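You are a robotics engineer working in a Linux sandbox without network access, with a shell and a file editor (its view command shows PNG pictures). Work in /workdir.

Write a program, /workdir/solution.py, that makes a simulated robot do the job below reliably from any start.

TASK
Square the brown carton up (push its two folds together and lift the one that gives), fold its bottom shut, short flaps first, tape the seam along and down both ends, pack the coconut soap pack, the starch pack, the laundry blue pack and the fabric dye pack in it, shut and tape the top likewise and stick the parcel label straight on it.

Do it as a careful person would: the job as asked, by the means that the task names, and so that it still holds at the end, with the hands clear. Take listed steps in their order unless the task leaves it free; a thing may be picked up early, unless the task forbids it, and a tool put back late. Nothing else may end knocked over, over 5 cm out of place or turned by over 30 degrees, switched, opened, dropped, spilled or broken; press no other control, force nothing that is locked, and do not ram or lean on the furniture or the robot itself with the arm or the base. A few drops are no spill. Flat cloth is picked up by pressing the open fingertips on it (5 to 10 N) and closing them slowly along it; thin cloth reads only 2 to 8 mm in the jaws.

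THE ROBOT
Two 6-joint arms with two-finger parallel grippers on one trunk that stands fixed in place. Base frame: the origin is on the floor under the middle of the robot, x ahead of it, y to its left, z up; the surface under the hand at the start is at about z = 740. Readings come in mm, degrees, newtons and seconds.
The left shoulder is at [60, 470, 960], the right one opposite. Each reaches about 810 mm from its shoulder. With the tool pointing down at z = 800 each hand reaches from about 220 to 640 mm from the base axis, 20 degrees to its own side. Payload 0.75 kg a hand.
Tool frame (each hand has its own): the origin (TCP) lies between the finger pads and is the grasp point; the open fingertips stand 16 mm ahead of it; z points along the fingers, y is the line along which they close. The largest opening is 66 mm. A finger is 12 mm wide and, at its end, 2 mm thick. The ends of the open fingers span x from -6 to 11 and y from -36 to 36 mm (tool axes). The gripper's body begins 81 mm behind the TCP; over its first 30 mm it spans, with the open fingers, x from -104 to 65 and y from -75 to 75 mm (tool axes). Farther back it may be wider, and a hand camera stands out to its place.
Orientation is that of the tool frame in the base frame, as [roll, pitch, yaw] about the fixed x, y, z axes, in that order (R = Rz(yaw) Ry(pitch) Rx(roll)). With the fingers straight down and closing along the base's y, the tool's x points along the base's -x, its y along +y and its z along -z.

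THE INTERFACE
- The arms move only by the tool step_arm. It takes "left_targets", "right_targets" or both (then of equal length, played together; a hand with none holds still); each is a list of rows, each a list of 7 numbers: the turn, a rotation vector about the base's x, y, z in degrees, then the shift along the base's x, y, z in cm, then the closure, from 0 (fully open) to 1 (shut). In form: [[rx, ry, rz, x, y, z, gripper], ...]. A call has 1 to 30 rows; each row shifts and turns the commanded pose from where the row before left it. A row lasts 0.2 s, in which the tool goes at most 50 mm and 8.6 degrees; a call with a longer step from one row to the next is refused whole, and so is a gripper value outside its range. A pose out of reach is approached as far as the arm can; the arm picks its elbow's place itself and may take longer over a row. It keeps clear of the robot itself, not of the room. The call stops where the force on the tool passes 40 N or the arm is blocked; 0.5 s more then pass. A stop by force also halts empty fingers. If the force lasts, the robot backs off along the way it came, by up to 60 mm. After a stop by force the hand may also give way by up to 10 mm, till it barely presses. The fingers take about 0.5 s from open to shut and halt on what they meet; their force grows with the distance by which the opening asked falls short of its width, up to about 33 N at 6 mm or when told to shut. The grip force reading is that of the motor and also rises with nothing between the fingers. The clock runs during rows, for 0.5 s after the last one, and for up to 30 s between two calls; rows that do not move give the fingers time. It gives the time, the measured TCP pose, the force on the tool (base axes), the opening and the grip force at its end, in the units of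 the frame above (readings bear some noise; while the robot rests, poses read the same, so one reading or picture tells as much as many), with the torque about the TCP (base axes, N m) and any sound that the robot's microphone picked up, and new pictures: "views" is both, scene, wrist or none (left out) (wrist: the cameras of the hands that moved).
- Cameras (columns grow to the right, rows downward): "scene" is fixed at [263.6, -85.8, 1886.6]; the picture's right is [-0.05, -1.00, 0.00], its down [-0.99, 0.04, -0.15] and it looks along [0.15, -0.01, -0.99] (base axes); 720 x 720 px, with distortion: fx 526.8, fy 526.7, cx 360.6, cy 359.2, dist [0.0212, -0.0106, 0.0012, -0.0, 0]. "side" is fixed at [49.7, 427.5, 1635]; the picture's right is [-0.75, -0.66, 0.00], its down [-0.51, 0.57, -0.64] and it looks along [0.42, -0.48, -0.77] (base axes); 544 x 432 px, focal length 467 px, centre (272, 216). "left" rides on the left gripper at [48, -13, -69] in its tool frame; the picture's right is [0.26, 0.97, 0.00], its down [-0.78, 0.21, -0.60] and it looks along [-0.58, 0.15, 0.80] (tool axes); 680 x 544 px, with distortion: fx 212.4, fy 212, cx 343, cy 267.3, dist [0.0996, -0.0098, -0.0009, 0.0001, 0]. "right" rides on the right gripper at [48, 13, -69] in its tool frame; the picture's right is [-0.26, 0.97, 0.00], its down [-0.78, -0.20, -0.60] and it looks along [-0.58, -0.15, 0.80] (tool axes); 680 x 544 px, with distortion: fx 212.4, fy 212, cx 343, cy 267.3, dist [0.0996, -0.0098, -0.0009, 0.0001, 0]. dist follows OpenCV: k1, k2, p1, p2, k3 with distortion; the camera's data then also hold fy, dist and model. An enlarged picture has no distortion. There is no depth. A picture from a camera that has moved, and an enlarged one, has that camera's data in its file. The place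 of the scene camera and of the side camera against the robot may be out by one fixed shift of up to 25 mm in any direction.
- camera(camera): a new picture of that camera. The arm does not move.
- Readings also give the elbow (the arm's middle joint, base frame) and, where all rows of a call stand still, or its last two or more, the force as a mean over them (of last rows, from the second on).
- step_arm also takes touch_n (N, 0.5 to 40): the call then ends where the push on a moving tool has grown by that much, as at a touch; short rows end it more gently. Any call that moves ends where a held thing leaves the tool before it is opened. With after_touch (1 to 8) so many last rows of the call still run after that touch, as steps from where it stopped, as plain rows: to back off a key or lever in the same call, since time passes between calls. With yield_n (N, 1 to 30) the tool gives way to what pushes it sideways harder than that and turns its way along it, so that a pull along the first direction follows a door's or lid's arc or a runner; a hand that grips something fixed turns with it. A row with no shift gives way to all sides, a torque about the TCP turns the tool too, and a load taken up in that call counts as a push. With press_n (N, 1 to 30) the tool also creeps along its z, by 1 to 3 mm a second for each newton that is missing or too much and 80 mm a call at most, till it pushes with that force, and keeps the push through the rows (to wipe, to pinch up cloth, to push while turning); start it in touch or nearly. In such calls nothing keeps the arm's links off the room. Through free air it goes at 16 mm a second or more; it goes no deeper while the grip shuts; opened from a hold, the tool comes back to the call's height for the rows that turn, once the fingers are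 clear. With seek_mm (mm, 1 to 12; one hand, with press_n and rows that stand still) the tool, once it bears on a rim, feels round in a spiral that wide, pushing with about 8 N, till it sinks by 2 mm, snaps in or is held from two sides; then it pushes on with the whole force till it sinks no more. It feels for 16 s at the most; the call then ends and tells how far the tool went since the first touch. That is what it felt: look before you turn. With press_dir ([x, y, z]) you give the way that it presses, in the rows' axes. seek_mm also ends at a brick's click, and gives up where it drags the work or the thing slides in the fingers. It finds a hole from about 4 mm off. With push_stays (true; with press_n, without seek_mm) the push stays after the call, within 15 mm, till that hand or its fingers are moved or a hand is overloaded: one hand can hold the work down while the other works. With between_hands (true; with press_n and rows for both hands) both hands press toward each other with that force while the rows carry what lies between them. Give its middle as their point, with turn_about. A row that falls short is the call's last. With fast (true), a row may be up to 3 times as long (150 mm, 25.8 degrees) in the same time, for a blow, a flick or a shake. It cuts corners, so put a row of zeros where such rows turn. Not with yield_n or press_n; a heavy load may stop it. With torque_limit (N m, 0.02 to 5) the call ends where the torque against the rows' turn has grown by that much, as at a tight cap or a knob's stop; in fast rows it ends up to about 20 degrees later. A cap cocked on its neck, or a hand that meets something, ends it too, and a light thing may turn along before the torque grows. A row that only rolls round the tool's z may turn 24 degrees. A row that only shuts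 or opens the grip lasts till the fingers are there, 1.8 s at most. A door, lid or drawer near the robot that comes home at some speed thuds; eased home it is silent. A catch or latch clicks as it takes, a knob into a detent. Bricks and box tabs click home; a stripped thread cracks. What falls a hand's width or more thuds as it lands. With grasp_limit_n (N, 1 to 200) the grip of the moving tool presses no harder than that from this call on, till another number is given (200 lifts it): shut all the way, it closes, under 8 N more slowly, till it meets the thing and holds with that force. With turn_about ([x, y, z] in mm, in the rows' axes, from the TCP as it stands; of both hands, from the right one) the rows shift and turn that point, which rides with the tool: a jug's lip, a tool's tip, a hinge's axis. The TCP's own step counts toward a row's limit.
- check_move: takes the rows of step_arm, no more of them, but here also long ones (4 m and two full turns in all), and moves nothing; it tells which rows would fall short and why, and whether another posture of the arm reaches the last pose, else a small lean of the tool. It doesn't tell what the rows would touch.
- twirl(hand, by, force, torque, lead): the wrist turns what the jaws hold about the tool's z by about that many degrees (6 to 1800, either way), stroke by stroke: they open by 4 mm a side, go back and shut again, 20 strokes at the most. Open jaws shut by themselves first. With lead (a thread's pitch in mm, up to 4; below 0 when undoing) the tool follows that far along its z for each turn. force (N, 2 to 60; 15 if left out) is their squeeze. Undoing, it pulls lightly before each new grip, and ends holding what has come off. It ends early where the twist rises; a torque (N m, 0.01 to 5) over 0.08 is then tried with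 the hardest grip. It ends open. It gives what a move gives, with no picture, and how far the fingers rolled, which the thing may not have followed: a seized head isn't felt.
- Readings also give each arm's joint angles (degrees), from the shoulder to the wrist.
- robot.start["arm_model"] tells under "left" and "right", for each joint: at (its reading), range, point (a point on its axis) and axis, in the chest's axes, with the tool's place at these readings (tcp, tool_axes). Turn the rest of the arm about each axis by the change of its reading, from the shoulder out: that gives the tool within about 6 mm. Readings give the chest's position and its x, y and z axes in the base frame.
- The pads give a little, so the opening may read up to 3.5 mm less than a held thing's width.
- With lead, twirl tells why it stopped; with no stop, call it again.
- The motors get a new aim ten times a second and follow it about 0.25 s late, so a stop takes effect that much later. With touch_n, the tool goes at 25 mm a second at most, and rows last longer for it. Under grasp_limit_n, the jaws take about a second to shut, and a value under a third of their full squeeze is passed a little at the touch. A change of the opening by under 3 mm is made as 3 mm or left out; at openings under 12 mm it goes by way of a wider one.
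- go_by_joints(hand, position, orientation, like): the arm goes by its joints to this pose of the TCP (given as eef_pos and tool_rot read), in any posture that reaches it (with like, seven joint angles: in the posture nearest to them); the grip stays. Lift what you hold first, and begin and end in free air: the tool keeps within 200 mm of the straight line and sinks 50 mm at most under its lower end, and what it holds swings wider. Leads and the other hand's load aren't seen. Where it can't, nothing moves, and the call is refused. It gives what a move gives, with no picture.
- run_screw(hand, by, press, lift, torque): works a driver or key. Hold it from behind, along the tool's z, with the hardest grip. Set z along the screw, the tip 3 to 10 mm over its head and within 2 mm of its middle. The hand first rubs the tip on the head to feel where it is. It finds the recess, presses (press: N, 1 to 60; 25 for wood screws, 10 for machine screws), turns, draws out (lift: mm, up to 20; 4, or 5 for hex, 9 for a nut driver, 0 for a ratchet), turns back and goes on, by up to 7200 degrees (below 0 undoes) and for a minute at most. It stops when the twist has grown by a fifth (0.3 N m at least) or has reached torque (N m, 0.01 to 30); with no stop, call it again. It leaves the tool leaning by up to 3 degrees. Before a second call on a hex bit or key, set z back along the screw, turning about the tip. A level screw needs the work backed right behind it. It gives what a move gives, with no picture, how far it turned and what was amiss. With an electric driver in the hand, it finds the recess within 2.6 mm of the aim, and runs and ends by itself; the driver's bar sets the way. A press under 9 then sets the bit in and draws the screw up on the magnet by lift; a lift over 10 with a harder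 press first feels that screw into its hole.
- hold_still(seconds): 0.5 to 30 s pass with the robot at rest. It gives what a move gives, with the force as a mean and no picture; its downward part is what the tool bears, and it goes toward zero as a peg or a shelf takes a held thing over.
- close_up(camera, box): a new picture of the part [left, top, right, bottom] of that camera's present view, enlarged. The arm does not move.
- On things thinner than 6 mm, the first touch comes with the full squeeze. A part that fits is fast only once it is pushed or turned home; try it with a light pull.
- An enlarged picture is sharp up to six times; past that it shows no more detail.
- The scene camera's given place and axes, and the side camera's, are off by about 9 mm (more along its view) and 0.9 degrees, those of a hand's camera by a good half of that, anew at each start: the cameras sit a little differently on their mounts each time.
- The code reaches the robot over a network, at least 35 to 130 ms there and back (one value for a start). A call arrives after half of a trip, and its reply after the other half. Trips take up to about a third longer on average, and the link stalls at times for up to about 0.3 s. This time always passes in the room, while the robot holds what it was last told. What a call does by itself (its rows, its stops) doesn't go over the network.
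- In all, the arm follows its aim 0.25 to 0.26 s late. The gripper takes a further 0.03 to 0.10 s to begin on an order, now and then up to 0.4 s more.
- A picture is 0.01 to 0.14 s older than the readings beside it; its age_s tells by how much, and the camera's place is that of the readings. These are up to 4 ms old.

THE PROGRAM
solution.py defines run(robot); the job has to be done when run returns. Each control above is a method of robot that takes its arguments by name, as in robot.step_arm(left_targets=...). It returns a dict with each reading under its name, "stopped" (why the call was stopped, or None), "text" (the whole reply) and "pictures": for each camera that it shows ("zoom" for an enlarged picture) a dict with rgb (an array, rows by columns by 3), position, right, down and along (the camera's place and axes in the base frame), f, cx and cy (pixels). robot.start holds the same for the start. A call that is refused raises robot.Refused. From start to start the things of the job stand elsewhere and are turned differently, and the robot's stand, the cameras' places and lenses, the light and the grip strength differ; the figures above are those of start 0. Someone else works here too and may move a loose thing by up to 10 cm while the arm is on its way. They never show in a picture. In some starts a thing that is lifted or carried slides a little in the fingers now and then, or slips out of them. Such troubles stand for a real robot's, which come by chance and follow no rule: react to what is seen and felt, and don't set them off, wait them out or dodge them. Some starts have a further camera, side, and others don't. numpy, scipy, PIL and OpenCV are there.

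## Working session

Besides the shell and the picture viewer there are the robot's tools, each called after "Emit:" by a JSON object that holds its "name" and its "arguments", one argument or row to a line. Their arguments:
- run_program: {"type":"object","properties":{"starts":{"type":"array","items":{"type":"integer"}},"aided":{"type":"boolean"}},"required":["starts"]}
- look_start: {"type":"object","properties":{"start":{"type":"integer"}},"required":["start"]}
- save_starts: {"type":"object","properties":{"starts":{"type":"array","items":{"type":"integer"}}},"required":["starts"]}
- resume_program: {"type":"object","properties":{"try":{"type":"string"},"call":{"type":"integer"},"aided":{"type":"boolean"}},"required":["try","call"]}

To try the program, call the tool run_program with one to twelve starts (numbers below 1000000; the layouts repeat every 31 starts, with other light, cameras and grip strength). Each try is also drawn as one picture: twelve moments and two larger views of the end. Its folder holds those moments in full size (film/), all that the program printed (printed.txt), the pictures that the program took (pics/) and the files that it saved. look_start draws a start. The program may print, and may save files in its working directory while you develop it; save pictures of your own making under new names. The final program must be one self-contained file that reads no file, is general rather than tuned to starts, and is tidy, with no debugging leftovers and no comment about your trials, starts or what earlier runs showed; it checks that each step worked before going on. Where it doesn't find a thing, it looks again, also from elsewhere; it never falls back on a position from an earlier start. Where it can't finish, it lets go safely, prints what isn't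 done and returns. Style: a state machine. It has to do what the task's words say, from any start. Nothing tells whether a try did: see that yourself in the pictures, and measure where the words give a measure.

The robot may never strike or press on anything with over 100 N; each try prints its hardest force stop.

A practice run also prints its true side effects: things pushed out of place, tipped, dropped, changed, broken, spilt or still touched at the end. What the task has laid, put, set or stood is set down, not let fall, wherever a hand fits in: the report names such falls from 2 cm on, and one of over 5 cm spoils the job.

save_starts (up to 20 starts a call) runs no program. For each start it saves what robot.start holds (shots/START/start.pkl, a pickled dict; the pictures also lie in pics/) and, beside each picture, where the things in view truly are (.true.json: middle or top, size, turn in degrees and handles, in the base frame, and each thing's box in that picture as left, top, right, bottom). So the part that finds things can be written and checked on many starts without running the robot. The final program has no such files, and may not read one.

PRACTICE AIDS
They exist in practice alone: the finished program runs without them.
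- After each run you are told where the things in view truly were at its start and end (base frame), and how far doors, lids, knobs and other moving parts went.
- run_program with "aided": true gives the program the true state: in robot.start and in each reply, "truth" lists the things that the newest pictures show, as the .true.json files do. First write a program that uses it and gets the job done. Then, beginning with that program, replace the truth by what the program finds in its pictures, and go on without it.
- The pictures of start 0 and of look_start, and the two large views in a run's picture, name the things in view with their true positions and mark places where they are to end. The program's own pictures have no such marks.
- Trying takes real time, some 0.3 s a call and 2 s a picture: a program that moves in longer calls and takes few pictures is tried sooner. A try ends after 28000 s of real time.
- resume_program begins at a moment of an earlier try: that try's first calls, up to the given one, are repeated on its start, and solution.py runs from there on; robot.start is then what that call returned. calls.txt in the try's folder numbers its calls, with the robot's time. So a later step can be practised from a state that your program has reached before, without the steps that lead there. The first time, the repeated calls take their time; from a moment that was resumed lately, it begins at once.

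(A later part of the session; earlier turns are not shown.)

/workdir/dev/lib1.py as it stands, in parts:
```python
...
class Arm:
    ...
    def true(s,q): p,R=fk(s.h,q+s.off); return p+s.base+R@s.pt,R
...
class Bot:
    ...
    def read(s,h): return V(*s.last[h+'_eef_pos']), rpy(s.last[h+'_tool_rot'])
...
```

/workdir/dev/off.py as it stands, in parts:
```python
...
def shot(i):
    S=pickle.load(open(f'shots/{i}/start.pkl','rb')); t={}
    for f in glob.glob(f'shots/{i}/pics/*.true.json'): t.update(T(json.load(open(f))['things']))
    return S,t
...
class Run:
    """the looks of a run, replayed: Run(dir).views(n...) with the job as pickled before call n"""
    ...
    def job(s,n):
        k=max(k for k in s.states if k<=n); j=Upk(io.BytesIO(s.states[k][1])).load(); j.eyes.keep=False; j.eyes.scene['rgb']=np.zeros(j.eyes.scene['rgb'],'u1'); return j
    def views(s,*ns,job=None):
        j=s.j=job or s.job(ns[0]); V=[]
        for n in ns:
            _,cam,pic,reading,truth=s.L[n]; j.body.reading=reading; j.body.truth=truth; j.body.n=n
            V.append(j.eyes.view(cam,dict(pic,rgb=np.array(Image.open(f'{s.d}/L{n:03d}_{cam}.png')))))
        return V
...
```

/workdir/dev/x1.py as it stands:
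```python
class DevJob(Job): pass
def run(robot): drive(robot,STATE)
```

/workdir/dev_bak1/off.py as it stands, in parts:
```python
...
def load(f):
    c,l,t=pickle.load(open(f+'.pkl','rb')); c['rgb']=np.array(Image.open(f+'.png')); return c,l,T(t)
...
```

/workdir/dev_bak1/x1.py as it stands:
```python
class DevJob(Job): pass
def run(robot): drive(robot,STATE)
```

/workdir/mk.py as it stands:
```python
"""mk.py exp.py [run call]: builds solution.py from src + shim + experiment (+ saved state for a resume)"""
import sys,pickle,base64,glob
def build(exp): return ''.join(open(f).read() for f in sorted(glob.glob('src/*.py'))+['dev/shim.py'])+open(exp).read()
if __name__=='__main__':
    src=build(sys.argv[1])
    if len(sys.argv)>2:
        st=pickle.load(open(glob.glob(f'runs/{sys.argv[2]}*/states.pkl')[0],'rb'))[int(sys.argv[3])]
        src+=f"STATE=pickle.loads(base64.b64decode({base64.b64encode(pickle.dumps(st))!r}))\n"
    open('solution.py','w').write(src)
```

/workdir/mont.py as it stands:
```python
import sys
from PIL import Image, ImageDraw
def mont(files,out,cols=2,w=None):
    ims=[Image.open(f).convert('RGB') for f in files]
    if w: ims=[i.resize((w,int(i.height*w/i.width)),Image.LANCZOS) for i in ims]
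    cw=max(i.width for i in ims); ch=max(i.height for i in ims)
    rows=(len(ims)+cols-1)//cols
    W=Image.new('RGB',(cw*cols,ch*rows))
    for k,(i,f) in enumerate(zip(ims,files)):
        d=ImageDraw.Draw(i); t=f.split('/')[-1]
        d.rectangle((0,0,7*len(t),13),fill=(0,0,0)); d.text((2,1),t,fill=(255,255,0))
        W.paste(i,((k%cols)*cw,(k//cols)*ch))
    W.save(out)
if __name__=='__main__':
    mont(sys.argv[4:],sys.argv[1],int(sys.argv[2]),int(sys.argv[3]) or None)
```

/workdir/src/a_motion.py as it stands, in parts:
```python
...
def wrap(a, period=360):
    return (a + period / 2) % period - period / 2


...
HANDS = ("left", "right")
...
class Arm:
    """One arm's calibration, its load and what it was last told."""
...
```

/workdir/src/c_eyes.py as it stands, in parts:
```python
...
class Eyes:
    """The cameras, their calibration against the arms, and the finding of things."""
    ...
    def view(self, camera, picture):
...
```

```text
truly, at the end (base frame, mm): brown carton middle [423.0, 54.0, 742.0], turned -92.0 degrees; coconut soap pack middle [449.0, 403.0, 762.0], turned -6.0 degrees; brown carton inside top [378.0, 55.0, 818.0], turned -92.0 degrees; starch pack middle [441.0, 315.0, 761.0], turned -6.0 degrees; laundry blue pack middle [577.0, 390.0, 759.0], turned -6.0 degrees; fabric dye pack middle [568.0, 303.0, 758.0], turned -6.0 degrees; parcel label middle [380.0, -461.0, 815.0], turned -112.0 degrees; goods tray middle [509.0, 353.0, 745.0], turned -96.0 degrees; label feeder middle [404.0, -471.0, 777.0], turned -112.0 degrees; blue tape gun middle [467.0, -295.0, 769.0], turned -6.0 degrees; brown carton left top flap middle [509.0, 87.0, 748.0], turned to 0.0 degrees (shut 90.0, open 0.0); folded orange t-shirt middle [651.0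, 640.0, 771.0], turned -89.0 degrees; brown carton left wall middle [424.0, 89.0, 748.0], turned to 2.0 degrees (shut 90.0, open 0.0); brown carton front top flap middle [512.0, 51.0, 742.0], turned to 0.0 degrees (shut 90.0, open 0.0); folded orange t-shirt middle [661.0, 644.0, 750.0], turned -91.0 degrees; brown carton right wall middle [418.0, -131.0, 744.0], turned to 2.0 degrees (shut 90.0, open 0.0)
truly, parts that move: brown carton left wall turns from 90 (shut) to 0 (open) degrees: 2 at the start, 2 to 2 on the way, 2 at the end; brown carton left bottom flap turns from 90 (shut) to 0 (open) degrees: 0 at the start, 0 to 0 on the way, 0 at the end; brown carton back bottom flap turns from 90 (shut) to 0 (open) degrees: 0 at the start, 0 to 0 on the way, 0 at the end; brown carton left top flap turns from 90 (shut) to 0 (open) degrees: 0 at the start, 0 to 0 on the way, 0 at the end; brown carton front bottom flap turns from 90 (shut) to 0 (open) degrees: 0 at the start, 0 to 0 on the way, 0 at the end; brown carton back wall turns from 90 (shut) to 0 (open) degrees: 178 at the start, 178 to 178 on the way, 178 at the end; brown carton front top flap turns from 90 (shut) to 0 (open) degrees: 0 at the start, 0 to 0 on the way, 0 at the end; brown carton back top flap turns from 90 (shut) to 0 (open) degrees: 0 at the start, 0 to 0 on the way, 0 at the end
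survey: the starch pack can't be made out
survey: the starch pack can't be made out
survey: the starch pack can't be made out
survey: the starch pack can't be made out

start 7: the program ran to its end; ended at 152 s after 92 calls; force stops 0; side effects: none; picture: runs/056_start7/film.png
truly, at the start (base frame, mm): brown carton middle [472.0, 19.0, 742.0], turned -84.0 degrees; coconut soap pack middle [474.0, 427.0, 762.0], turned -64.0 degrees; brown carton inside top [428.0, 15.0, 818.0], turned -84.0 degrees; starch pack middle [395.0, 388.0, 761.0], turned -64.0 degrees; laundry blue pack middle [531.0, 312.0, 759.0], turned -64.0 degrees; fabric dye pack middle [452.0, 273.0, 758.0], turned -64.0 degrees; parcel label middle [477.0, -470.0, 815.0], turned -85.0 degrees; brown carton back bottom flap middle [399.0, -139.0, 751.0], turned to 0.0 degrees (shut 90.0, open 0.0); brown carton front bottom flap middle [384.0, 10.0, 742.0], turned to 0.0 degrees (shut 90.0, open 0.0); brown carton left bottom flap middle [384.0, 45.0, 748.0], turned to 0.0 degrees (shut 90.0, open 0.0); goods tray middle [463.0, 350.0, 745.0], turned -154.0 degrees; brown carton back wall middle [488.0, -130.0, 751.0], turned to 178.0 degrees (shut 90.0, open 0.0); brown carton left wall middle [469.0, 54.0, 748.0], turned to 2.0 degrees (shut 90.0, open 0.0); brown carton back top flap middle [576.0, -121.0, 751.0], turned to 0.0 degrees (shut 90.0, open 0.0); brown carton front top flap middle [561.0, 29.0, 742.0], turned to 0.0 degrees (shut 90.0, open 0.0); brown carton left top flap middle [553.0, 63.0, 748.0], turned to 0.0 degrees (shut 90.0, open 0.0)
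truly, at the end (base frame, mm): brown carton middle [472.0, 19.0, 742.0], turned -84.0 degrees; coconut soap pack middle [474.0, 427.0, 762.0], turned -64.0 degrees; brown carton inside top [428.0, 15.0, 818.0], turned -84.0 degrees; starch pack middle [395.0, 388.0, 761.0], turned -64.0 degrees; laundry blue pack middle [531.0, 312.0, 759.0], turned -64.0 degrees; fabric dye pack middle [452.0, 273.0, 758.0], turned -64.0 degrees; parcel label middle [477.0, -470.0, 815.0], turned -85.0 degrees; goods tray middle [463.0, 350.0, 745.0], turned -154.0 degrees; label feeder middle [503.0, -468.0, 777.0], turned -85.0 degrees; blue tape gun middle [500.0, -309.0, 769.0], turned 1.0 degrees; brown carton left top flap middle [553.0, 63.0, 748.0], turned to 0.0 degrees (shut 90.0, open 0.0); brown carton right bottom flap middle [407.0, -174.0, 744.0], turned to -0.0 degrees (shut 90.0, open 0.0); brown carton left wall middle [469.0, 54.0, 748.0], turned to 2.0 degrees (shut 90.0, open 0.0); folded orange t-shirt middle [701.0, 640.0, 771.0], turned -89.0 degrees; brown carton back bottom flap middle [399.0, -139.0, 751.0], turned to 0.0 degrees (shut 90.0, open 0.0); brown carton front top flap middle [561.0, 29.0, 742.0], turned to 0.0 degrees (shut 90.0, open 0.0)
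truly, parts that move: brown carton back bottom flap turns from 90 (shut) to 0 (open) degrees: 0 at the start, 0 to 0 on the way, 0 at the end; brown carton front bottom flap turns from 90 (shut) to 0 (open) degrees: 0 at the start, 0 to 0 on the way, 0 at the end; brown carton left bottom flap turns from 90 (shut) to 0 (open) degrees: 0 at the start, 0 to 0 on the way, 0 at the end; brown carton back wall turns from 90 (shut) to 0 (open) degrees: 178 at the start, 178 to 178 on the way, 178 at the end; brown carton left wall turns from 90 (shut) to 0 (open) degrees: 2 at the start, 2 to 2 on the way, 2 at the end; brown carton back top flap turns from 90 (shut) to 0 (open) degrees: 0 at the start, 0 to 0 on the way, 0 at the end; brown carton front top flap turns from 90 (shut) to 0 (open) degrees: 0 at the start, 0 to 0 on the way, 0 at the end; brown carton left top flap turns from 90 (shut) to 0 (open) degrees: 0 at the start, 0 to 0 on the way, 0 at the end
survey: the starch pack can't be made out
survey: the starch pack can't be made out
survey: the starch pack can't be made out
survey: the starch pack can't be made out

start 8: the program ran to its end; ended at 151 s after 92 calls; force stops 0; side effects: none; picture: runs/056_start8/film.png
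truly, at the start (base frame, mm): brown carton middle [421.0, 91.0, 742.0], turned -83.0 degrees; coconut soap pack middle [595.0, 307.0, 762.0], turned -170.0 degrees; brown carton inside top [377.0, 86.0, 818.0], turned -83.0 degrees; starch pack middle [580.0, 393.0, 761.0], turned -170.0 degrees; laundry blue pack middle [469.0, 285.0, 759.0], turned -170.0 degrees; fabric dye pack middle [454.0, 371.0, 758.0], turned -170.0 degrees; parcel label middle [378.0, -420.0, 815.0], turned -84.0 degrees; goods tray middle [524.0, 339.0, 745.0], turned 100.0 degrees; brown carton left top flap middle [502.0, 135.0, 748.0], turned to 0.0 degrees (shut 90.0, open 0.0); brown carton back bottom flap middle [350.0, -68.0, 751.0], turned to 0.0 degrees (shut 90.0, open 0.0); brown carton left wall middle [417.0, 126.0, 748.0], turned to 2.0 degrees (shut 90.0, open 0.0); brown carton front bottom flap middle [333.0, 81.0, 742.0], turned to 0.0 degrees (shut 90.0, open 0.0); brown carton left bottom flap middle [333.0, 116.0, 748.0], turned to 0.0 degrees (shut 90.0, open 0.0); brown carton front top flap middle [510.0, 101.0, 742.0], turned to 0.0 degrees (shut 90.0, open 0.0); brown carton back wall middle [439.0, -58.0, 751.0], turned to 178.0 degrees (shut 90.0, open 0.0); brown carton back top flap middle [527.0, -48.0, 751.0], turned to 0.0 degrees (shut 90.0, open 0.0)
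truly, at the end (base frame, mm): brown carton middle [421.0, 91.0, 742.0], turned -83.0 degrees; coconut soap pack middle [595.0, 307.0, 762.0], turned -170.0 degrees; brown carton inside top [377.0, 86.0, 818.0], turned -83.0 degrees; starch pack middle [580.0, 393.0, 761.0], turned -170.0 degrees; laundry blue pack middle [469.0, 285.0, 759.0], turned -170.0 degrees; fabric dye pack middle [454.0, 371.0, 758.0], turned -170.0 degrees; parcel label middle [378.0, -420.0, 815.0], turned -84.0 degrees; goods tray middle [524.0, 339.0, 745.0], turned 100.0 degrees; label feeder middle [403.0, -417.0, 777.0], turned -84.0 degrees; brown carton left top flap middle [502.0, 135.0, 748.0], turned to 0.0 degrees (shut 90.0, open 0.0); blue tape gun middle [424.0, -241.0, 769.0], turned 3.0 degrees; brown carton front top flap middle [510.0, 101.0, 742.0], turned to 0.0 degrees (shut 90.0, open 0.0); brown carton left wall middle [417.0, 126.0, 748.0], turned to 2.0 degrees (shut 90.0, open 0.0); brown carton left bottom flap middle [333.0, 116.0, 748.0], turned to 0.0 degrees (shut 90.0, open 0.0); folded orange t-shirt middle [651.0, 690.0, 771.0], turned -89.0 degrees; carton leaflet middle [757.0, -384.0, 873.0], turned -100.0 degrees
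truly, parts that move: brown carton left top flap turns from 90 (shut) to 0 (open) degrees: 0 at the start, 0 to 0 on the way, 0 at the end; brown carton back bottom flap turns from 90 (shut) to 0 (open) degrees: 0 at the start, 0 to 0 on the way, 0 at the end; brown carton left wall turns from 90 (shut) to 0 (open) degrees: 2 at the start, 2 to 2 on the way, 2 at the end; brown carton front bottom flap turns from 90 (shut) to 0 (open) degrees: 0 at the start, 0 to 0 on the way, 0 at the end; brown carton left bottom flap turns from 90 (shut) to 0 (open) degrees: 0 at the start, 0 to 0 on the way, 0 at the end; brown carton front top flap turns from 90 (shut) to 0 (open) degrees: 0 at the start, 0 to 0 on the way, 0 at the end; brown carton back wall turns from 90 (shut) to 0 (open) degrees: 178 at the start, 178 to 178 on the way, 178 at the end; brown carton back top flap turns from 90 (shut) to 0 (open) degrees: 0 at the start, 0 to 0 on the way, 0 at the end
survey: the starch pack can't be made out
survey: the starch pack can't be made out
survey: the starch pack can't be made out
survey: the starch pack can't be made out

start 10: the program ran to its end; ended at 880 s after 400 calls; force stops 0; side effects: none; picture: runs/056_start10/film.png
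truly, at the start (base frame, mm): brown carton middle [446.0, 90.0, 742.0], turned -90.0 degrees; coconut soap pack middle [485.0, 331.0, 762.0], turned 162.0 degrees; brown carton inside top [401.0, 90.0, 818.0], turned -90.0 degrees; starch pack middle [512.0, 415.0, 761.0], turned 162.0 degrees; laundry blue pack middle [363.0, 372.0, 759.0], turned 162.0 degrees; fabric dye pack middle [391.0, 455.0, 758.0], turned 162.0 degrees; parcel label middle [420.0, -422.0, 815.0], turned -90.0 degrees; brown carton back bottom flap middle [357.0, -60.0, 751.0], turned to 0.0 degrees (shut 90.0, open 0.0); brown carton back wall middle [446.0, -60.0, 751.0], turned to 178.0 degrees (shut 90.0, open 0.0); brown carton front bottom flap middle [357.0, 90.0, 742.0], turned to 0.0 degrees (shut 90.0, open 0.0); brown carton left bottom flap middle [361.0, 125.0, 748.0], turned to 0.0 degrees (shut 90.0, open 0.0); brown carton back top flap middle [535.0, -60.0, 751.0], turned to 0.0 degrees (shut 90.0, open 0.0); brown carton left wall middle [446.0, 125.0, 748.0], turned to 2.0 degrees (shut 90.0, open 0.0); goods tray middle [438.0, 393.0, 745.0], turned 72.0 degrees; brown carton front top flap middle [535.0, 90.0, 742.0], turned to 0.0 degrees (shut 90.0, open 0.0); brown carton left top flap middle [531.0, 125.0, 748.0], turned to 0.0 degrees (shut 90.0, open 0.0)
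truly, at the end (base frame, mm): brown carton middle [341.0, -88.0, 792.0], turned 155.0 degrees; coconut soap pack middle [411.0, -73.0, 765.0], turned 160.0 degrees; brown carton inside top [373.0, -18.0, 748.0], turned 155.0 degrees; starch pack middle [433.0, -11.0, 764.0], turned 154.0 degrees; laundry blue pack middle [318.0, -26.0, 762.0], turned 155.0 degrees; fabric dye pack middle [344.0, 33.0, 761.0], turned 155.0 degrees; parcel label middle [387.0, 5.0, 845.0], turned -115.0 degrees; label feeder middle [447.0, -422.0, 777.0], turned -90.0 degrees; blue tape gun middle [455.0, -263.0, 769.0], turned -9.0 degrees; brown carton front top flap middle [357.0, -53.0, 843.0], turned to 90.4 degrees (shut 90.0, open 0.0); goods tray middle [438.0, 393.0, 745.0], turned 72.0 degrees; brown carton back top flap middle [391.0, 16.0, 843.0], turned to 90.4 degrees (shut 90.0, open 0.0); brown carton left top flap middle [441.0, -49.0, 838.0], turned to 91.8 degrees (shut 90.0, open 0.0); brown carton right top flap middle [307.0, 12.0, 838.0], turned to 92.2 degrees (shut 90.0, open 0.0); brown carton back wall middle [407.0, 51.0, 792.0], turned to 89.5 degrees (shut 90.0, open 0.0); brown carton left wall middle [476.0, -65.0, 792.0], turned to 90.5 degrees (shut 90.0, open 0.0)
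truly, parts that move: brown carton back bottom flap turns from 90 (shut) to 0 (open) degrees: 0 at the start, -7.2 to 90.9 on the way, 90 at the end; brown carton back wall turns from 90 (shut) to 0 (open) degrees: 178 at the start, 45 to 178 on the way, 89.5 at the end; brown carton front bottom flap turns from 90 (shut) to 0 (open) degrees: 0 at the start, -1.5 to 90.8 on the way, 90 at the end; brown carton left bottom flap turns from 90 (shut) to 0 (open) degrees: 0 at the start, 0 to 164.3 on the way, 89.7 at the end; brown carton back top flap turns from 90 (shut) to 0 (open) degrees: 0 at the start, -78.4 to 90.7 on the way, 90.4 at the end; brown carton left wall turns from 90 (shut) to 0 (open) degrees: 2 at the start, 2 to 135 on the way, 90.5 at the end; brown carton front top flap turns from 90 (shut) to 0 (open) degrees: 0 at the start, -67 to 90.7 on the way, 90.4 at the end; brown carton left top flap turns from 90 (shut) to 0 (open) degrees: 0 at the start, 0 to 136.7 on the way, 91.8 at the end

start 11: the program ran to its end; ended at 837 s after 387 calls; force stops 0; side effects: tape gun is still touched; carton back top is still touched; tape gun does not stay where it was left; picture: runs/056_start11/film.png
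truly, at the start (base frame, mm): brown carton middle [497.0, 38.0, 742.0], turned -121.0 degrees; coconut soap pack middle [542.0, 350.0, 762.0], turned 38.0 degrees; brown carton inside top [459.0, 61.0, 818.0], turned -121.0 degrees; starch pack middle [596.0, 281.0, 761.0], turned 38.0 degrees; laundry blue pack middle [642.0, 429.0, 759.0], turned 38.0 degrees; fabric dye pack middle [696.0, 360.0, 758.0], turned 38.0 degrees; parcel label middle [420.0, -494.0, 815.0], turned -68.0 degrees; brown carton back bottom flap middle [343.0, -44.0, 751.0], turned to 0.0 degrees (shut 90.0, open 0.0); brown carton back wall middle [419.0, -90.0, 751.0], turned to 178.0 degrees (shut 90.0, open 0.0); brown carton back top flap middle [495.0, -136.0, 751.0], turned to 0.0 degrees (shut 90.0, open 0.0); brown carton left bottom flap middle [442.0, 112.0, 748.0], turned to 0.0 degrees (shut 90.0, open 0.0); brown carton front bottom flap middle [421.0, 84.0, 742.0], turned to 0.0 degrees (shut 90.0, open 0.0); goods tray middle [619.0, 355.0, 745.0], turned -52.0 degrees; brown carton left wall middle [515.0, 68.0, 748.0], turned to 2.0 degrees (shut 90.0, open 0.0); brown carton front top flap middle [573.0, -8.0, 742.0], turned to 0.0 degrees (shut 90.0, open 0.0); brown carton left top flap middle [588.0, 24.0, 748.0], turned to 0.0 degrees (shut 90.0, open 0.0)
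truly, at the end (base frame, mm): brown carton middle [327.0, -71.0, 792.0], turned 149.0 degrees; coconut soap pack middle [391.0, -64.0, 765.0], turned -31.0 degrees; brown carton inside top [367.0, -6.0, 748.0], turned 149.0 degrees; starch pack middle [432.0, -5.0, 764.0], turned -29.0 degrees; laundry blue pack middle [311.0, -8.0, 762.0], turned 148.0 degrees; fabric dye pack middle [344.0, 45.0, 761.0], turned 147.0 degrees; parcel label middle [420.0, -494.0, 815.0], turned -68.0 degrees; brown carton back top flap middle [388.0, 27.0, 843.0], turned to 90.6 degrees (shut 90.0, open 0.0); brown carton right top flap middle [304.0, 32.0, 835.0], turned to 95.6 degrees (shut 90.0, open 0.0); blue tape gun middle [189.0, 74.0, 912.0], turned -32.0 degrees; brown carton back wall middle [408.0, 59.0, 792.0], turned to 89.6 degrees (shut 90.0, open 0.0); brown carton front top flap middle [347.0, -38.0, 843.0], turned to 90.6 degrees (shut 90.0, open 0.0); brown carton right wall middle [272.0, 53.0, 792.0], turned to 90.4 degrees (shut 90.0, open 0.0); brown carton back bottom flap middle [388.0, 27.0, 742.0], turned to 90.1 degrees (shut 90.0, open 0.0); brown carton left top flap middle [430.0, -44.0, 836.0], turned to 95.0 degrees (shut 90.0, open 0.0); brown carton front bottom flap middle [347.0, -38.0, 742.0], turned to 90.1 degrees (shut 90.0, open 0.0)
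truly, parts that move: brown carton back bottom flap turns from 90 (shut) to 0 (open) degrees: 0 at the start, -7.1 to 90.8 on the way, 90.1 at the end; brown carton back wall turns from 90 (shut) to 0 (open) degrees: 178 at the start, 45 to 178 on the way, 89.6 at the end; brown carton back top flap turns from 90 (shut) to 0 (open) degrees: 0 at the start, -76.2 to 90.6 on the way, 90.6 at the end; brown carton left bottom flap turns from 90 (shut) to 0 (open) degrees: 0 at the start, 0 to 162.9 on the way, 89.7 at the end; brown carton front bottom flap turns from 90 (shut) to 0 (open) degrees: 0 at the start, -1.6 to 91 on the way, 90.1 at the end; brown carton left wall turns from 90 (shut) to 0 (open) degrees: 2 at the start, 2 to 135 on the way, 90.4 at the end; brown carton front top flap turns from 90 (shut) to 0 (open) degrees: 0 at the start, -66.5 to 90.7 on the way, 90.6 at the end; brown carton left top flap turns from 90 (shut) to 0 (open) degrees: 0 at the start, 0 to 136.7 on the way, 95 at the end
square: the carton did not stay square
cut_tape: the tape did not stick to the far end
```

```bash
cd /workdir
grep -h -E "^ (cal|see)" runs/056_start{0,1,2,3,5,6,7,8,10,11}/log.txt | grep -E "^ cal" | cut -c1-220; for s in 5 6 7 8; do grep -E "see.*(coconut|starch)" runs/056_start$s/log.txt | head -5; done; grep -m3 NOTE runs/056_start0/log.txt
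```

```text
 cal 0.33 n16 (array([0.4, 0.1, 0.1, -2.2, -3.5, -5.5]), array([-9.7, -2.1, -0. ])) (array([0.2, 0.3, -0.3, -0.6, 1.4, 1. ]), array([9.2, 0. , 0.2])) [0.1 -0.1 -0.8 0.9 4. -16.6]
 cal 0.48 n15 (array([-1.1, -0.1, 0.1, 4.2, -2.9, 1.5]), array([-3. , 4.6, 3. ])) (array([-1.5, 0.3, 0. , 3.7, -1.3, -1.4]), array([-0.9, 0.5, 2.9])) [-0.4 -0.7 0.1 6. -9.2 -2.6]
 cal 0.40 n17 (array([0.6, -0.1, 0. , -1.5, -0.5, 0.3]), array([1.1, -1.1, 0.2])) (array([0.8, 0.4, -0.4, -2.6, -1.9, 0.5]), array([-5.1, -1.6, 0.3])) [0.5 0.3 0. 7.9 4. -15.2]
 cal 0.30 n15 (array([0.5, -0.1, -0.3, -0.3, -2.2, 6. ]), array([1.8, -3.4, -1.7])) (array([1.3, 0.4, -0.1, -6.7, -0.4, -3.3]), array([-0.9, 2.1, -0.2])) [0.5 0.1 -0.1 -2. 1.5 -13.3]
 cal 0.29 n15 (array([-1.6, -0. , 0.1, 5.3, -0.4, 0.8]), array([4.3, -0.1, 1.9])) (array([-0.5, 0.1, 0. , 0.1, -1.4, 2.8]), array([-3.6, -0.1, 0.2])) [0.8 -0.1 0. -1.5 -2.1 -9.1]
 cal 0.44 n17 (array([-0.8, 0.2, -0. , 1.7, -1.2, 0.4]), array([-2.7, 0.7, 2.8])) (array([0.1, 0. , -0. , -0.1, -0.5, 0.8]), array([2.2, 0.5, -0.3])) [0. 0.2 -0.3 1.4 -2.6 -4.3]
 cal 0.30 n17 (array([-0.2, 0.4, -0.6, 1. , 0.5, 1.7]), array([2.3, -0.4, -0.7])) (array([0.4, 0.1, -0.2, -1.8, -0.7, -3.2]), array([-4.5, 3. , -1.1])) [0. -0.4 0.2 3.3 -5.2 -9.1]
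 cal 0.37 n16 (array([-0.2, 0. , -0.4, 2.6, 1.5, -2.1]), array([4.6, 3.7, 0.7])) (array([0.1, 0. , 0.2, -1.3, 0. , -4.2]), array([-2.6, 1.3, -1. ])) [-0.7 -0.1 0.3 -4. -8.5 -6.3]
 cal 0.42 n17 (array([-0.1, -0.3, -0.1, -0.4, -0.4, -0.6]), array([-6.4, -1. , -2. ])) (array([-0.7, -0.1, 0.4, 1.4, 0.3, 0.6]), array([0.8, 2.6, 0.7])) [-0.1 -0.3 -0.1 10.2 -3.2 -14.7]
 see#47 coconut [601 348] 27 s0.97 d0.4 err [-6.1 13.1] -0.4
 see#49 starch [598 581] 7 s0.38 d0.8 err [-109.2 -108.5] -20.2
 see#52 starch [598 580] 5 s0.40 d0.7 err [-108.7 -107.9] -21.6
 see#55 starch [568 132] -95 s0.38 d0.4 err [121.7 277.7] 58.3
 see#59 coconut [602 348] 27 s0.94 d0.4 err [-7. 13.4] -0.2
 see#45 coconut [452 400] -6 s0.87 d0.5 err [3.4 -3. ] -0.1
 see#47 starch [599 578] 1 s0.31 d0.8 err [130.2 277.8] 7.1
 see#50 starch [600 578] 1 s0.34 d0.6 err [130.4 277.8] 7.1
 see#53 starch [600 578] 1 s0.37 d0.6 err [130.7 277.8] 7.2
 see#57 coconut [453 400] -6 s0.85 d0.4 err [3.9 -2.2] 0.0
 see#46 coconut [479 429] -66 s0.88 d0.4 err [0.5 4.9] -2.0
 see#48 starch [622 574] -83 s0.15 d1.9 err [-67.6 285.4] -19.5
 see#51 starch [550 111] 6 s0.35 d0.4 err [317. 17.7] 70.2
 see#54 starch [571 93] -84 s0.35 d0.4 err [342. 29.3] -19.7
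 see#58 coconut [480 429] -68 s0.84 d0.4 err [0.8 6.1] -3.5
 see#46 coconut [598 303] 10 s0.72 d0.4 err [-1.9 4.4] 0.3
 see#48 starch [509 162] -84 s0.47 d0.4 err [109.9 215.2] 86.2
 see#51 starch [509 162] -84 s0.45 d0.4 err [109.8 214.9] 86.2
 see#54 starch [509 162] -84 s0.38 d0.4 err [109.7 214.9] 86.2
 see#58 coconut [599 306] 7 s0.77 d0.4 err [-3.7 1.6] -2.6
 NOTE#38 {'right hand out of reach, approached as far as the arm can': "row 24 (row 24: the arm would meet the robot's body; short by 3.0 mm and 3.0 degrees)"}
 NOTE#76 {'right hand out of reach, approached as far as the arm can': "row 19 (row 19: the arm would meet the robot's body; short by 6.0 mm and 7.0 degrees)"}
 NOTE#114 {'right hand out of reach, approached as far as the arm can': "row 18 (row 18: the arm would meet the robot's body; short by 6.0 mm and 7.0 degrees)"}
```

```bash
cd /workdir && grep -E "^ (see|conf|inhand|NOTE)|TROUBLE|grip" runs/056_start10/log.txt | cut -c1-170
```

```text
 see#4 carton [450 108] -91 [2] s0.99 d0.2 err [-18.2 3.7] -0.7 | bW178
 conf#25 carton [450 111] -91 [2] s1.00 d0.3 err [-20.8 3.8] -0.7 | bW178
 conf#44 carton [450 111] -91 [2] s1.00 d0.3 err [-20.8 3.8] -0.7 | bW178
 see#47 coconut [485 329] -19 s0.96 d0.3 err [-1. 1.4] -0.6
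 see#49 starch [513 413] -19 s0.89 d0.4 err [-1.9 1.1] -0.6
 see#52 laundry [364 370] -18 s1.00 d0.6 err [-1.2 1.6] 0.2
 see#54 fabric [392 454] -18 s0.91 d0.5 err [-1.1 1. ] -0.3
 see#58 tape gu [355 -283] -0 s0.94 d0.2 err [-1.9 -1.3] -0.3
 see#62 carton [445 88] -90 [2] s0.95 d0.2 err [1.8 -0.6] -0.0 | 
 conf#66 carton [445 89] -90 [2] s0.95 d0.2 err [1.4 -0.6] -0.3 | bW178
 see#84 carton [445 4] -89 [88] s0.96 d0.2 err [1.8 -1. ] -0.3 | bW92 lW88 rW88
 conf#87 carton [445 5] -89 [87] s0.99 d0.2 err [1.3 -0.9] -0.2 | bW92 lW88 rW88
#90 grip l 1.00 -> 3.4 F32.7 1.4s
#93 grip l 0.60 -> 26.5 F0.1 1.2s
 see#98 carton [384 -33] -39 [86 -3 2 3 -1] s0.96 d0.2 err [1.1 -0.5] -0.7 | bW95 lW85 rW85
 conf#102 carton [382 -33] -39 [86 -3 1 3 -1] s0.91 d0.2 err [-0. -1.7] -0.8 | bW95 lW85 rW85
 see#115 carton [380 -33] -41 [88 -3 96 1 85] s0.94 d0.2 err [0.3 -1.4] -0.9 | bW93 lB102 lW87 rB102 rW87
 conf#119 carton [380 -34] -41 [88 -2 99 1 87] s0.75 d0.2 err [1.2 -1.5] -0.8 | bW93 lB102 lW87 rB102 rW87
 see#127 carton [380 -35] -36 [92 52 95 53 103] s0.94 d0.2 err [-1.1 -1.6] -0.3 | bB52 bW88 fB52 lB100 lW92 rB95 rW92
 see#130 tape gu [354 -288] -4 s0.89 d0.2 err [-2.1 -1.7] 0.2
 conf#132 tape gu [354 -287] -4 s1.00 d0.2 err [-1.5 -1. ] 0.3
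#137 grip r 1.00 -> 22.0 F9.9 4.0s
#139 grip r 1.00 -> 21.8 F32.8 1.0s
 inhand#141 [-32.2 0.1 -41.3] 37.4 side 0.2 true [-31. -1.3 -39.6] 37.0 side -0.2
 conf#144 carton [376 -36] -35 [91 49 87 51 100] s0.81 d0.3 err [-3.5 -4.7] 0.5 | bB52 bW88 fB52 lB100 lW92 rB95 rW92
 inhand#148 [-32.4 -0.1 -40.6] 37.1 side 0.3 true [-35.2 1.1 -37.4] 37.6 side -0.3
 NOTE#151 {'heard': 'rip'}
 NOTE#152 {'heard': 'rip, rip, rip'}
 NOTE#155 {'heard': 'rip, rip, rip'}
 NOTE#157 {'heard': 'rip'}
 NOTE#158 {'heard': 'rip'}
 NOTE#160 {'heard': 'snap'}
#169 grip r 0.20 -> 52.5 F0.1 1.2s
 see#175 carton [382 -30] -36 [92 87 90 89 90] s0.91 d0.2 err [0.1 -1.9] -1.0 | bB91 bW89 fB91 lB103 lW91 rB98 rW91
 conf#179 carton [381 -31] -36 [92 85 88 87 90] s0.87 d0.2 err [0.1 -2.7] -0.4 | bB91 bW89 fB91 lB103 lW91 rB98 rW91
 see#192 carton [384 -18] -34 [89 -3 0 3 0] s0.92 d0.2 err [-0.4 -1.1] -0.9 | bW89 lW91 rW91
 conf#196 carton [384 -20] -33 [89 -1 2 3 1] s0.69 d0.3 err [0.2 -2. ] -0.2 | bB91 bW89 fB91 lW91 rW91
 see#205 carton [383 -17] -33 [89 -36 1 -42 1] s0.93 d0.2 err [0.3 -1.6] -0.1 | bT-43 bW89 fT-36 lW91
 see#208 coconut [484 330] -19 s0.79 d0.5 err [0.5 1.4] -0.6
 conf#210 coconut [485 328] -19 s1.00 d0.5 err [-1.4 2.8] -0.8
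#215 grip l 1.00 -> 51.5 F32.9 1.2s
#221 grip l 0.09 -> 60.5 F0.0 1.4s
 see#226 carton [383 -16] -33 [89 -37 1 -42 1] s0.96 d0.2 err [-0.5 -1.4] -0.4 | bT-43 bW89 fT-36 lW91
 see#229 starch [514 412] -18 s0.95 d0.5 err [-2.8 2. ] -0.2
 conf#231 starch [514 412] -18 s1.00 d0.5 err [-3.3 2.1] -0.2
#234 grip l 1.00 -> 49.1 F32.7 1.2s
#239 grip l 0.12 -> 58.0 F0.0 1.2s
 see#244 carton [385 -16] -33 [89 -37 1 -43 1] s0.89 d0.2 err [-0.4 -0.6] -0.1 | bT-43 bW89 fT-36 lW91
 see#247 laundry [364 370] -18 s1.00 d0.5 err [-1.5 1.5] -0.5
 conf#249 laundry [366 369] -18 s1.00 d0.8 err [-4. 1.7] 0.5
#251 grip l 1.00 -> 45.1 F32.7 1.2s
#257 grip l 0.18 -> 54.0 F0.1 1.2s
 see#262 carton [385 -17] -33 [89 -37 1 -42 0] s0.92 d0.2 err [0.2 -0.9] 0.2 | bT-43 bW89 fT-36 lW91
 see#265 fabric [394 453] -19 s0.93 d0.4 err [-3.1 1. ] -0.6
 conf#267 fabric [396 452] -18 s1.00 d0.6 err [-5.3 1. ] 0.1
#272 grip l 1.00 -> 47.0 F33.0 1.2s
#278 grip l 0.15 -> 56.1 F0.0 1.2s
 see#283 carton [385 -17] -33 [89 -37 1 -42 0] s0.93 d0.2 err [-0.1 -1.1] 0.0 | bT-43 bW89 fT-36 lW91
 conf#287 carton [383 -18] -33 [88 -35 0 -43 0] s0.99 d0.2 err [-1.4 -3.1] 0.2 | bT-43 bW89 fT-36 lB90 lW91 rB90 rW91
 see#302 carton [383 -17] -33 [89 -37 85 -42 86] s0.92 d0.2 err [0.7 -2.8] -0.1 | bT-43 bW89 fT-36 lT83 lW91 rT87
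 conf#306 carton [381 -18] -33 [89 -34 84 -43 89] s0.83 d0.3 err [-0.1 -4.7] -0.4 | bB90 bT-43 bW89 fB90 fT-36 lT83 lW91 rT87 rW91
 see#315 carton [379 -24] -26 [89 50 88 51 88] s0.90 d0.2 err [-0.5 -1.8] -0.3 | bT52 bW90 fT52 lT88 lW90 rT88
 see#318 tape gu [356 -279] -6 s0.94 d0.2 err [-2.3 -1.7] 0.0
 conf#320 tape gu [357 -279] -6 s0.97 d0.2 err [-1.7 -1.2] 0.2
#323 grip r 1.00 -> 21.8 F9.6 4.0s
#325 grip r 1.00 -> 21.8 F32.2 1.0s
 inhand#327 [-34. -0. -44.3] 39.0 side 0.2 true [-33.1 -1.4 -43.1] 39.1 side -0.5
 conf#330 carton [377 -23] -26 [89 49 89 51 88] s0.96 d0.3 err [-2.5 -2.4] -0.2 | bB90 bT52 bW90 fB90 fT52 lB90 lT88 lW90 rB90 rT88 rW90
 inhand#334 [-34.3 -0.3 -43.8] 38.6 side 0.5 true [-38.1 1. -40.1] 38.9 side 0.2
 NOTE#337 {'heard': 'rip, snap, rip, rip'}
 NOTE#338 {'heard': 'rip, rip'}
 NOTE#340 {'heard': 'rip'}
 NOTE#341 {'heard': 'rip, rip, rip'}
 NOTE#342 {'heard': 'rip'}
 NOTE#343 {'heard': 'rip'}
 NOTE#344 {'heard': 'rip'}
 NOTE#345 {'heard': 'snap, rip'}
 NOTE#346 {'heard': 'snap'}
#354 grip r 0.20 -> 52.6 F0.1 1.2s
 see#360 carton [378 -24] -25 [90 85 90 87 89] s0.91 d0.2 err [0.5 -2.5] -0.5 | bT90 bW90 fT91 lT94 lW90 rT95
 see#363 label [416 -423] -0 s1.00 d0.3 err [-3.6 -1.3] -0.3
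 conf#366 label [416 -423] -0 s1.00 d0.3 err [-3.8 -1.5] -0.5
#371 grip r 1.00 -> 4.5 F33.5 1.2s
 conf#376 carton [376 -25] -25 [89 89 88 83 88] s0.85 d0.5 err [-1.2 -3.8] 0.2 | bB90 bT90 bW90 fB90 fT91 lB90 lT94 lW90 rT95 rW90
#384 grip r 0.75 -> 16.0 F0.1 1.3s
 see#399 carton [373 -20] -25 [90 88 90 90 90] s0.90 d0.1 err [-0.1 -1.5] 0.1 | bT90 bW90 fT90 lT92 lW90 rT92
```

```bash
cd /workdir && ls -l --time-style=+%T runs/056_start*/film.png | awk '{print $6,$7}' | tr '\n' ' '; echo; for s in 1 2 3 11; do echo "-- $s"; grep -E "^ see" runs/056_start$s/log.txt | head -7 | tail -6 | cut -c1-90; done; python3 mont.py v/a.png 3 520 runs/056_start5/L04[6-9]*.png runs/056_start7/L04[5-6]*.png
```

```text
00:00:00 runs/056_start0/film.png 00:00:00 runs/056_start1/film.png 00:00:00 runs/056_start10/film.png 00:00:00 runs/056_start11/film.png 00:00:00 runs/056_start2/film.png 00:00:00 runs/056_start3/film.png 00:00:00 runs/056_start5/film.png 00:00:00 runs/056_start6/film.png 00:00:00 runs/056_start7/film.png 00:00:00 runs/056_start8/film.png 
-- 1
 see#46 coconut [594 256] 35 s0.81 d0.4 err [-0.6 2.9] 0.4
 see#48 starch [646 484] 2 s0.37 d0.9 err [-174. -66.1] -33.0
 see#51 starch [547 330] 35 s0.73 d0.3 err [-4.6 3.2] 0.2
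 see#54 laundry [489 185] 34 s0.82 d0.6 err [-2.6 0.1] -0.6
 see#56 fabric [640 487] -2 s0.47 d1.1 err [-299.8 -72. ] -37.0
 see#59 fabric [441 256] 35 s0.78 d0.4 err [-4.1 3. ] -0.0
-- 2
 see#46 coconut [497 284] 84 s0.93 d0.3 err [0.3 -7.2] -0.2
 see#48 starch [584 273] 84 s1.00 d0.4 err [-0.9 -6.9] -0.2
 see#51 laundry [511 411] 84 s0.89 d0.5 err [0.4 -8.2] -0.4
 see#53 fabric [598 400] 84 s0.91 d0.5 err [-0.7 -8.5] -0.4
 see#57 tape gu [397 -317] -12 s0.78 d0.2 err [3.7 5.3] -1.5
 see#61 carton [481 10] -94 [2] s0.94 d0.2 err [0.8 5.6] -0.4 | bW178
-- 3
 see#46 coconut [647 217] 12 s0.80 d0.5 err [-1.4 1.7] 0.2
 see#48 starch [570 555] -86 s0.41 d0.6 err [3. -257.3] 82.1
 see#51 starch [570 555] -86 s0.45 d0.5 err [3.1 -256.8] 82.3
 see#54 starch [630 302] 12 s0.97 d0.3 err [-3.3 3. ] 0.1
 see#57 laundry [531 205] -70 s0.27 d1.5 err [-13.7 -11.2] -82.2
 see#60 laundry [524 188] 12 s0.71 d0.6 err [-3.5 3.6] 0.5
-- 11
 see#44 coconut [540 351] 39 s1.00 d0.3 err [-1.1 2.1] 0.8
 see#46 starch [595 283] 38 s1.00 d0.4 err [-0.1 2. ] 0.1
 see#49 laundry [640 431] 39 s0.98 d0.5 err [-0.1 2.9] 0.7
 see#51 fabric [695 363] 38 s0.75 d0.6 err [0.9 3.3] 0.3
 see#55 tape gu [418 -329] 13 s0.92 d0.2 err [0.2 2.9] -0.5
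 see#59 carton [496 40] -121 [2] s0.95 d0.1 err [-1. -1.5] 0.1 | bW178
```

View /workdir/v/a.png

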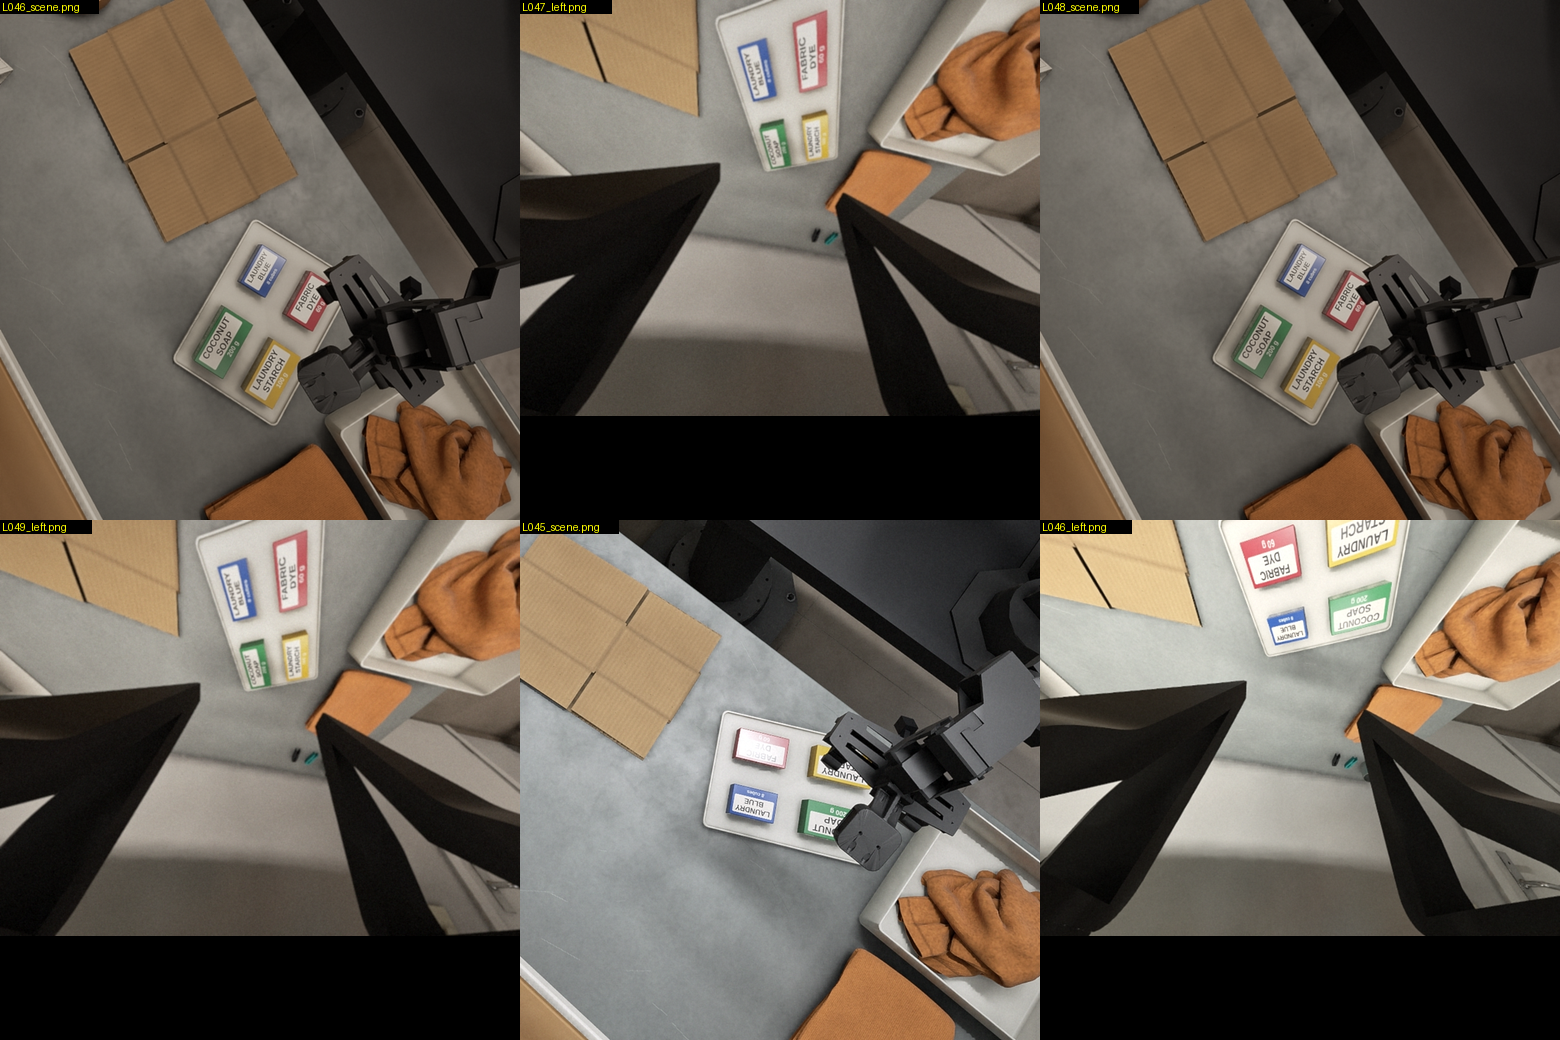

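```bash
cd /workdir && cat > /tmp/t.py <<'E'
exec(open('dev/off.py').read())
import collections
class FB(Body):
    def __init__(s,reading): s.reading=reading; s.arms={h:Arm(h) for h in HANDS}
H=collections.defaultdict(list); names=collections.Counter()
for i in range(31):
    S,t=shot(i); E=Eyes(FB(S))
    for c in ('scene','left','right'):
        v=E.view(c,S['pictures'][c]); hsv=cv2.cvtColor((v.rgb/v.grey).astype('f4'),cv2.COLOR_RGB2HSV)
        for x in json.load(open(f'shots/{i}/pics/000_{c}.true.json'))['things']:
            n=x['name']
            if 'flap' in n or 'wall' in n or 'inside' in n or 'box' not in x: continue
            names[n]+=1
            l,tp,r,b=[int(k) for k in x['box']]; P=hsv[max(tp,0):b,max(l,0):r][v.free[max(tp,0):b,max(l,0):r]>0]
            P=P[(P[:,1]>.22)&(P[:,2]>.35)]
            if len(P)>40: H[n,c=='scene'].append((np.median(wrap(P[:,0]-100)+100),np.percentile(P[:,1],80)))
for k,v in sorted(H.items()): v=np.array(v); print(k,len(v),'hue',np.percentile(v[:,0],[0,10,50,90,100]).round(),'sat',(np.percentile(v[:,1],[0,50,100])*100).round())
print(names)
E
python3 /tmp/t.py
```

```text
('blue tape gun', False) 8 hue [ 32.  32.  35. 215. 216.] sat [57. 60. 65.]
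('blue tape gun', True) 9 hue [ 30.  30.  33. 215. 215.] sat [40. 61. 69.]
('brown carton', False) 30 hue [30. 31. 32. 35. 36.] sat [33. 39. 40.]
('brown carton', True) 5 hue [30. 30. 32. 34. 35.] sat [35. 40. 42.]
('coconut soap pack', False) 35 hue [ 28. 126. 135. 138. 142.] sat [28. 45. 59.]
('coconut soap pack', True) 29 hue [ 43. 131. 135. 138. 140.] sat [25. 37. 52.]
('fabric dye pack', False) 39 hue [ -8.  -5.  -4.  -1. 223.] sat [33. 57. 72.]
('fabric dye pack', True) 20 hue [-7. -6. -4. -3. -3.] sat [31. 45. 60.]
('goods tray', False) 39 hue [ -3.  -0.  49. 131. 225.] sat [38. 52. 64.]
('goods tray', True) 24 hue [  1.  42.  48. 197. 225.] sat [34. 45. 59.]
('label feeder', False) 1 hue [1. 1. 1. 1. 1.] sat [36. 36. 36.]
('laundry blue pack', False) 34 hue [ -6. 223. 224. 226. 227.] sat [31. 51. 62.]
('laundry blue pack', True) 24 hue [221. 223. 224. 226. 227.] sat [31. 44. 57.]
('orange t-shirt', False) 4 hue [24. 24. 25. 26. 26.] sat [61. 64. 68.]
('orange t-shirt', True) 3 hue [25. 25. 26. 26. 26.] sat [61. 62. 67.]
('parcel label', False) 1 hue [1. 1. 1. 1. 1.] sat [36. 36. 36.]
('starch pack', False) 32 hue [ 42.  43.  46.  49. 133.] sat [41. 57. 68.]
('starch pack', True) 25 hue [41. 43. 46. 50. 52.] sat [36. 51. 67.]
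('white wash basket', False) 2 hue [25. 25. 25. 26. 26.] sat [61. 62. 63.]
('white wash basket', True) 2 hue [25. 25. 25. 26. 26.] sat [61. 64. 67.]
Counter({'laundry blue pack': 82, 'coconut soap pack': 79, 'fabric dye pack': 78, 'starch pack': 71, 'goods tray': 71, 'parcel label': 62, 'brown carton': 35, 'blue tape gun': 18, 'orange t-shirt': 8, 'white wash basket': 4, 'label feeder': 2})
```

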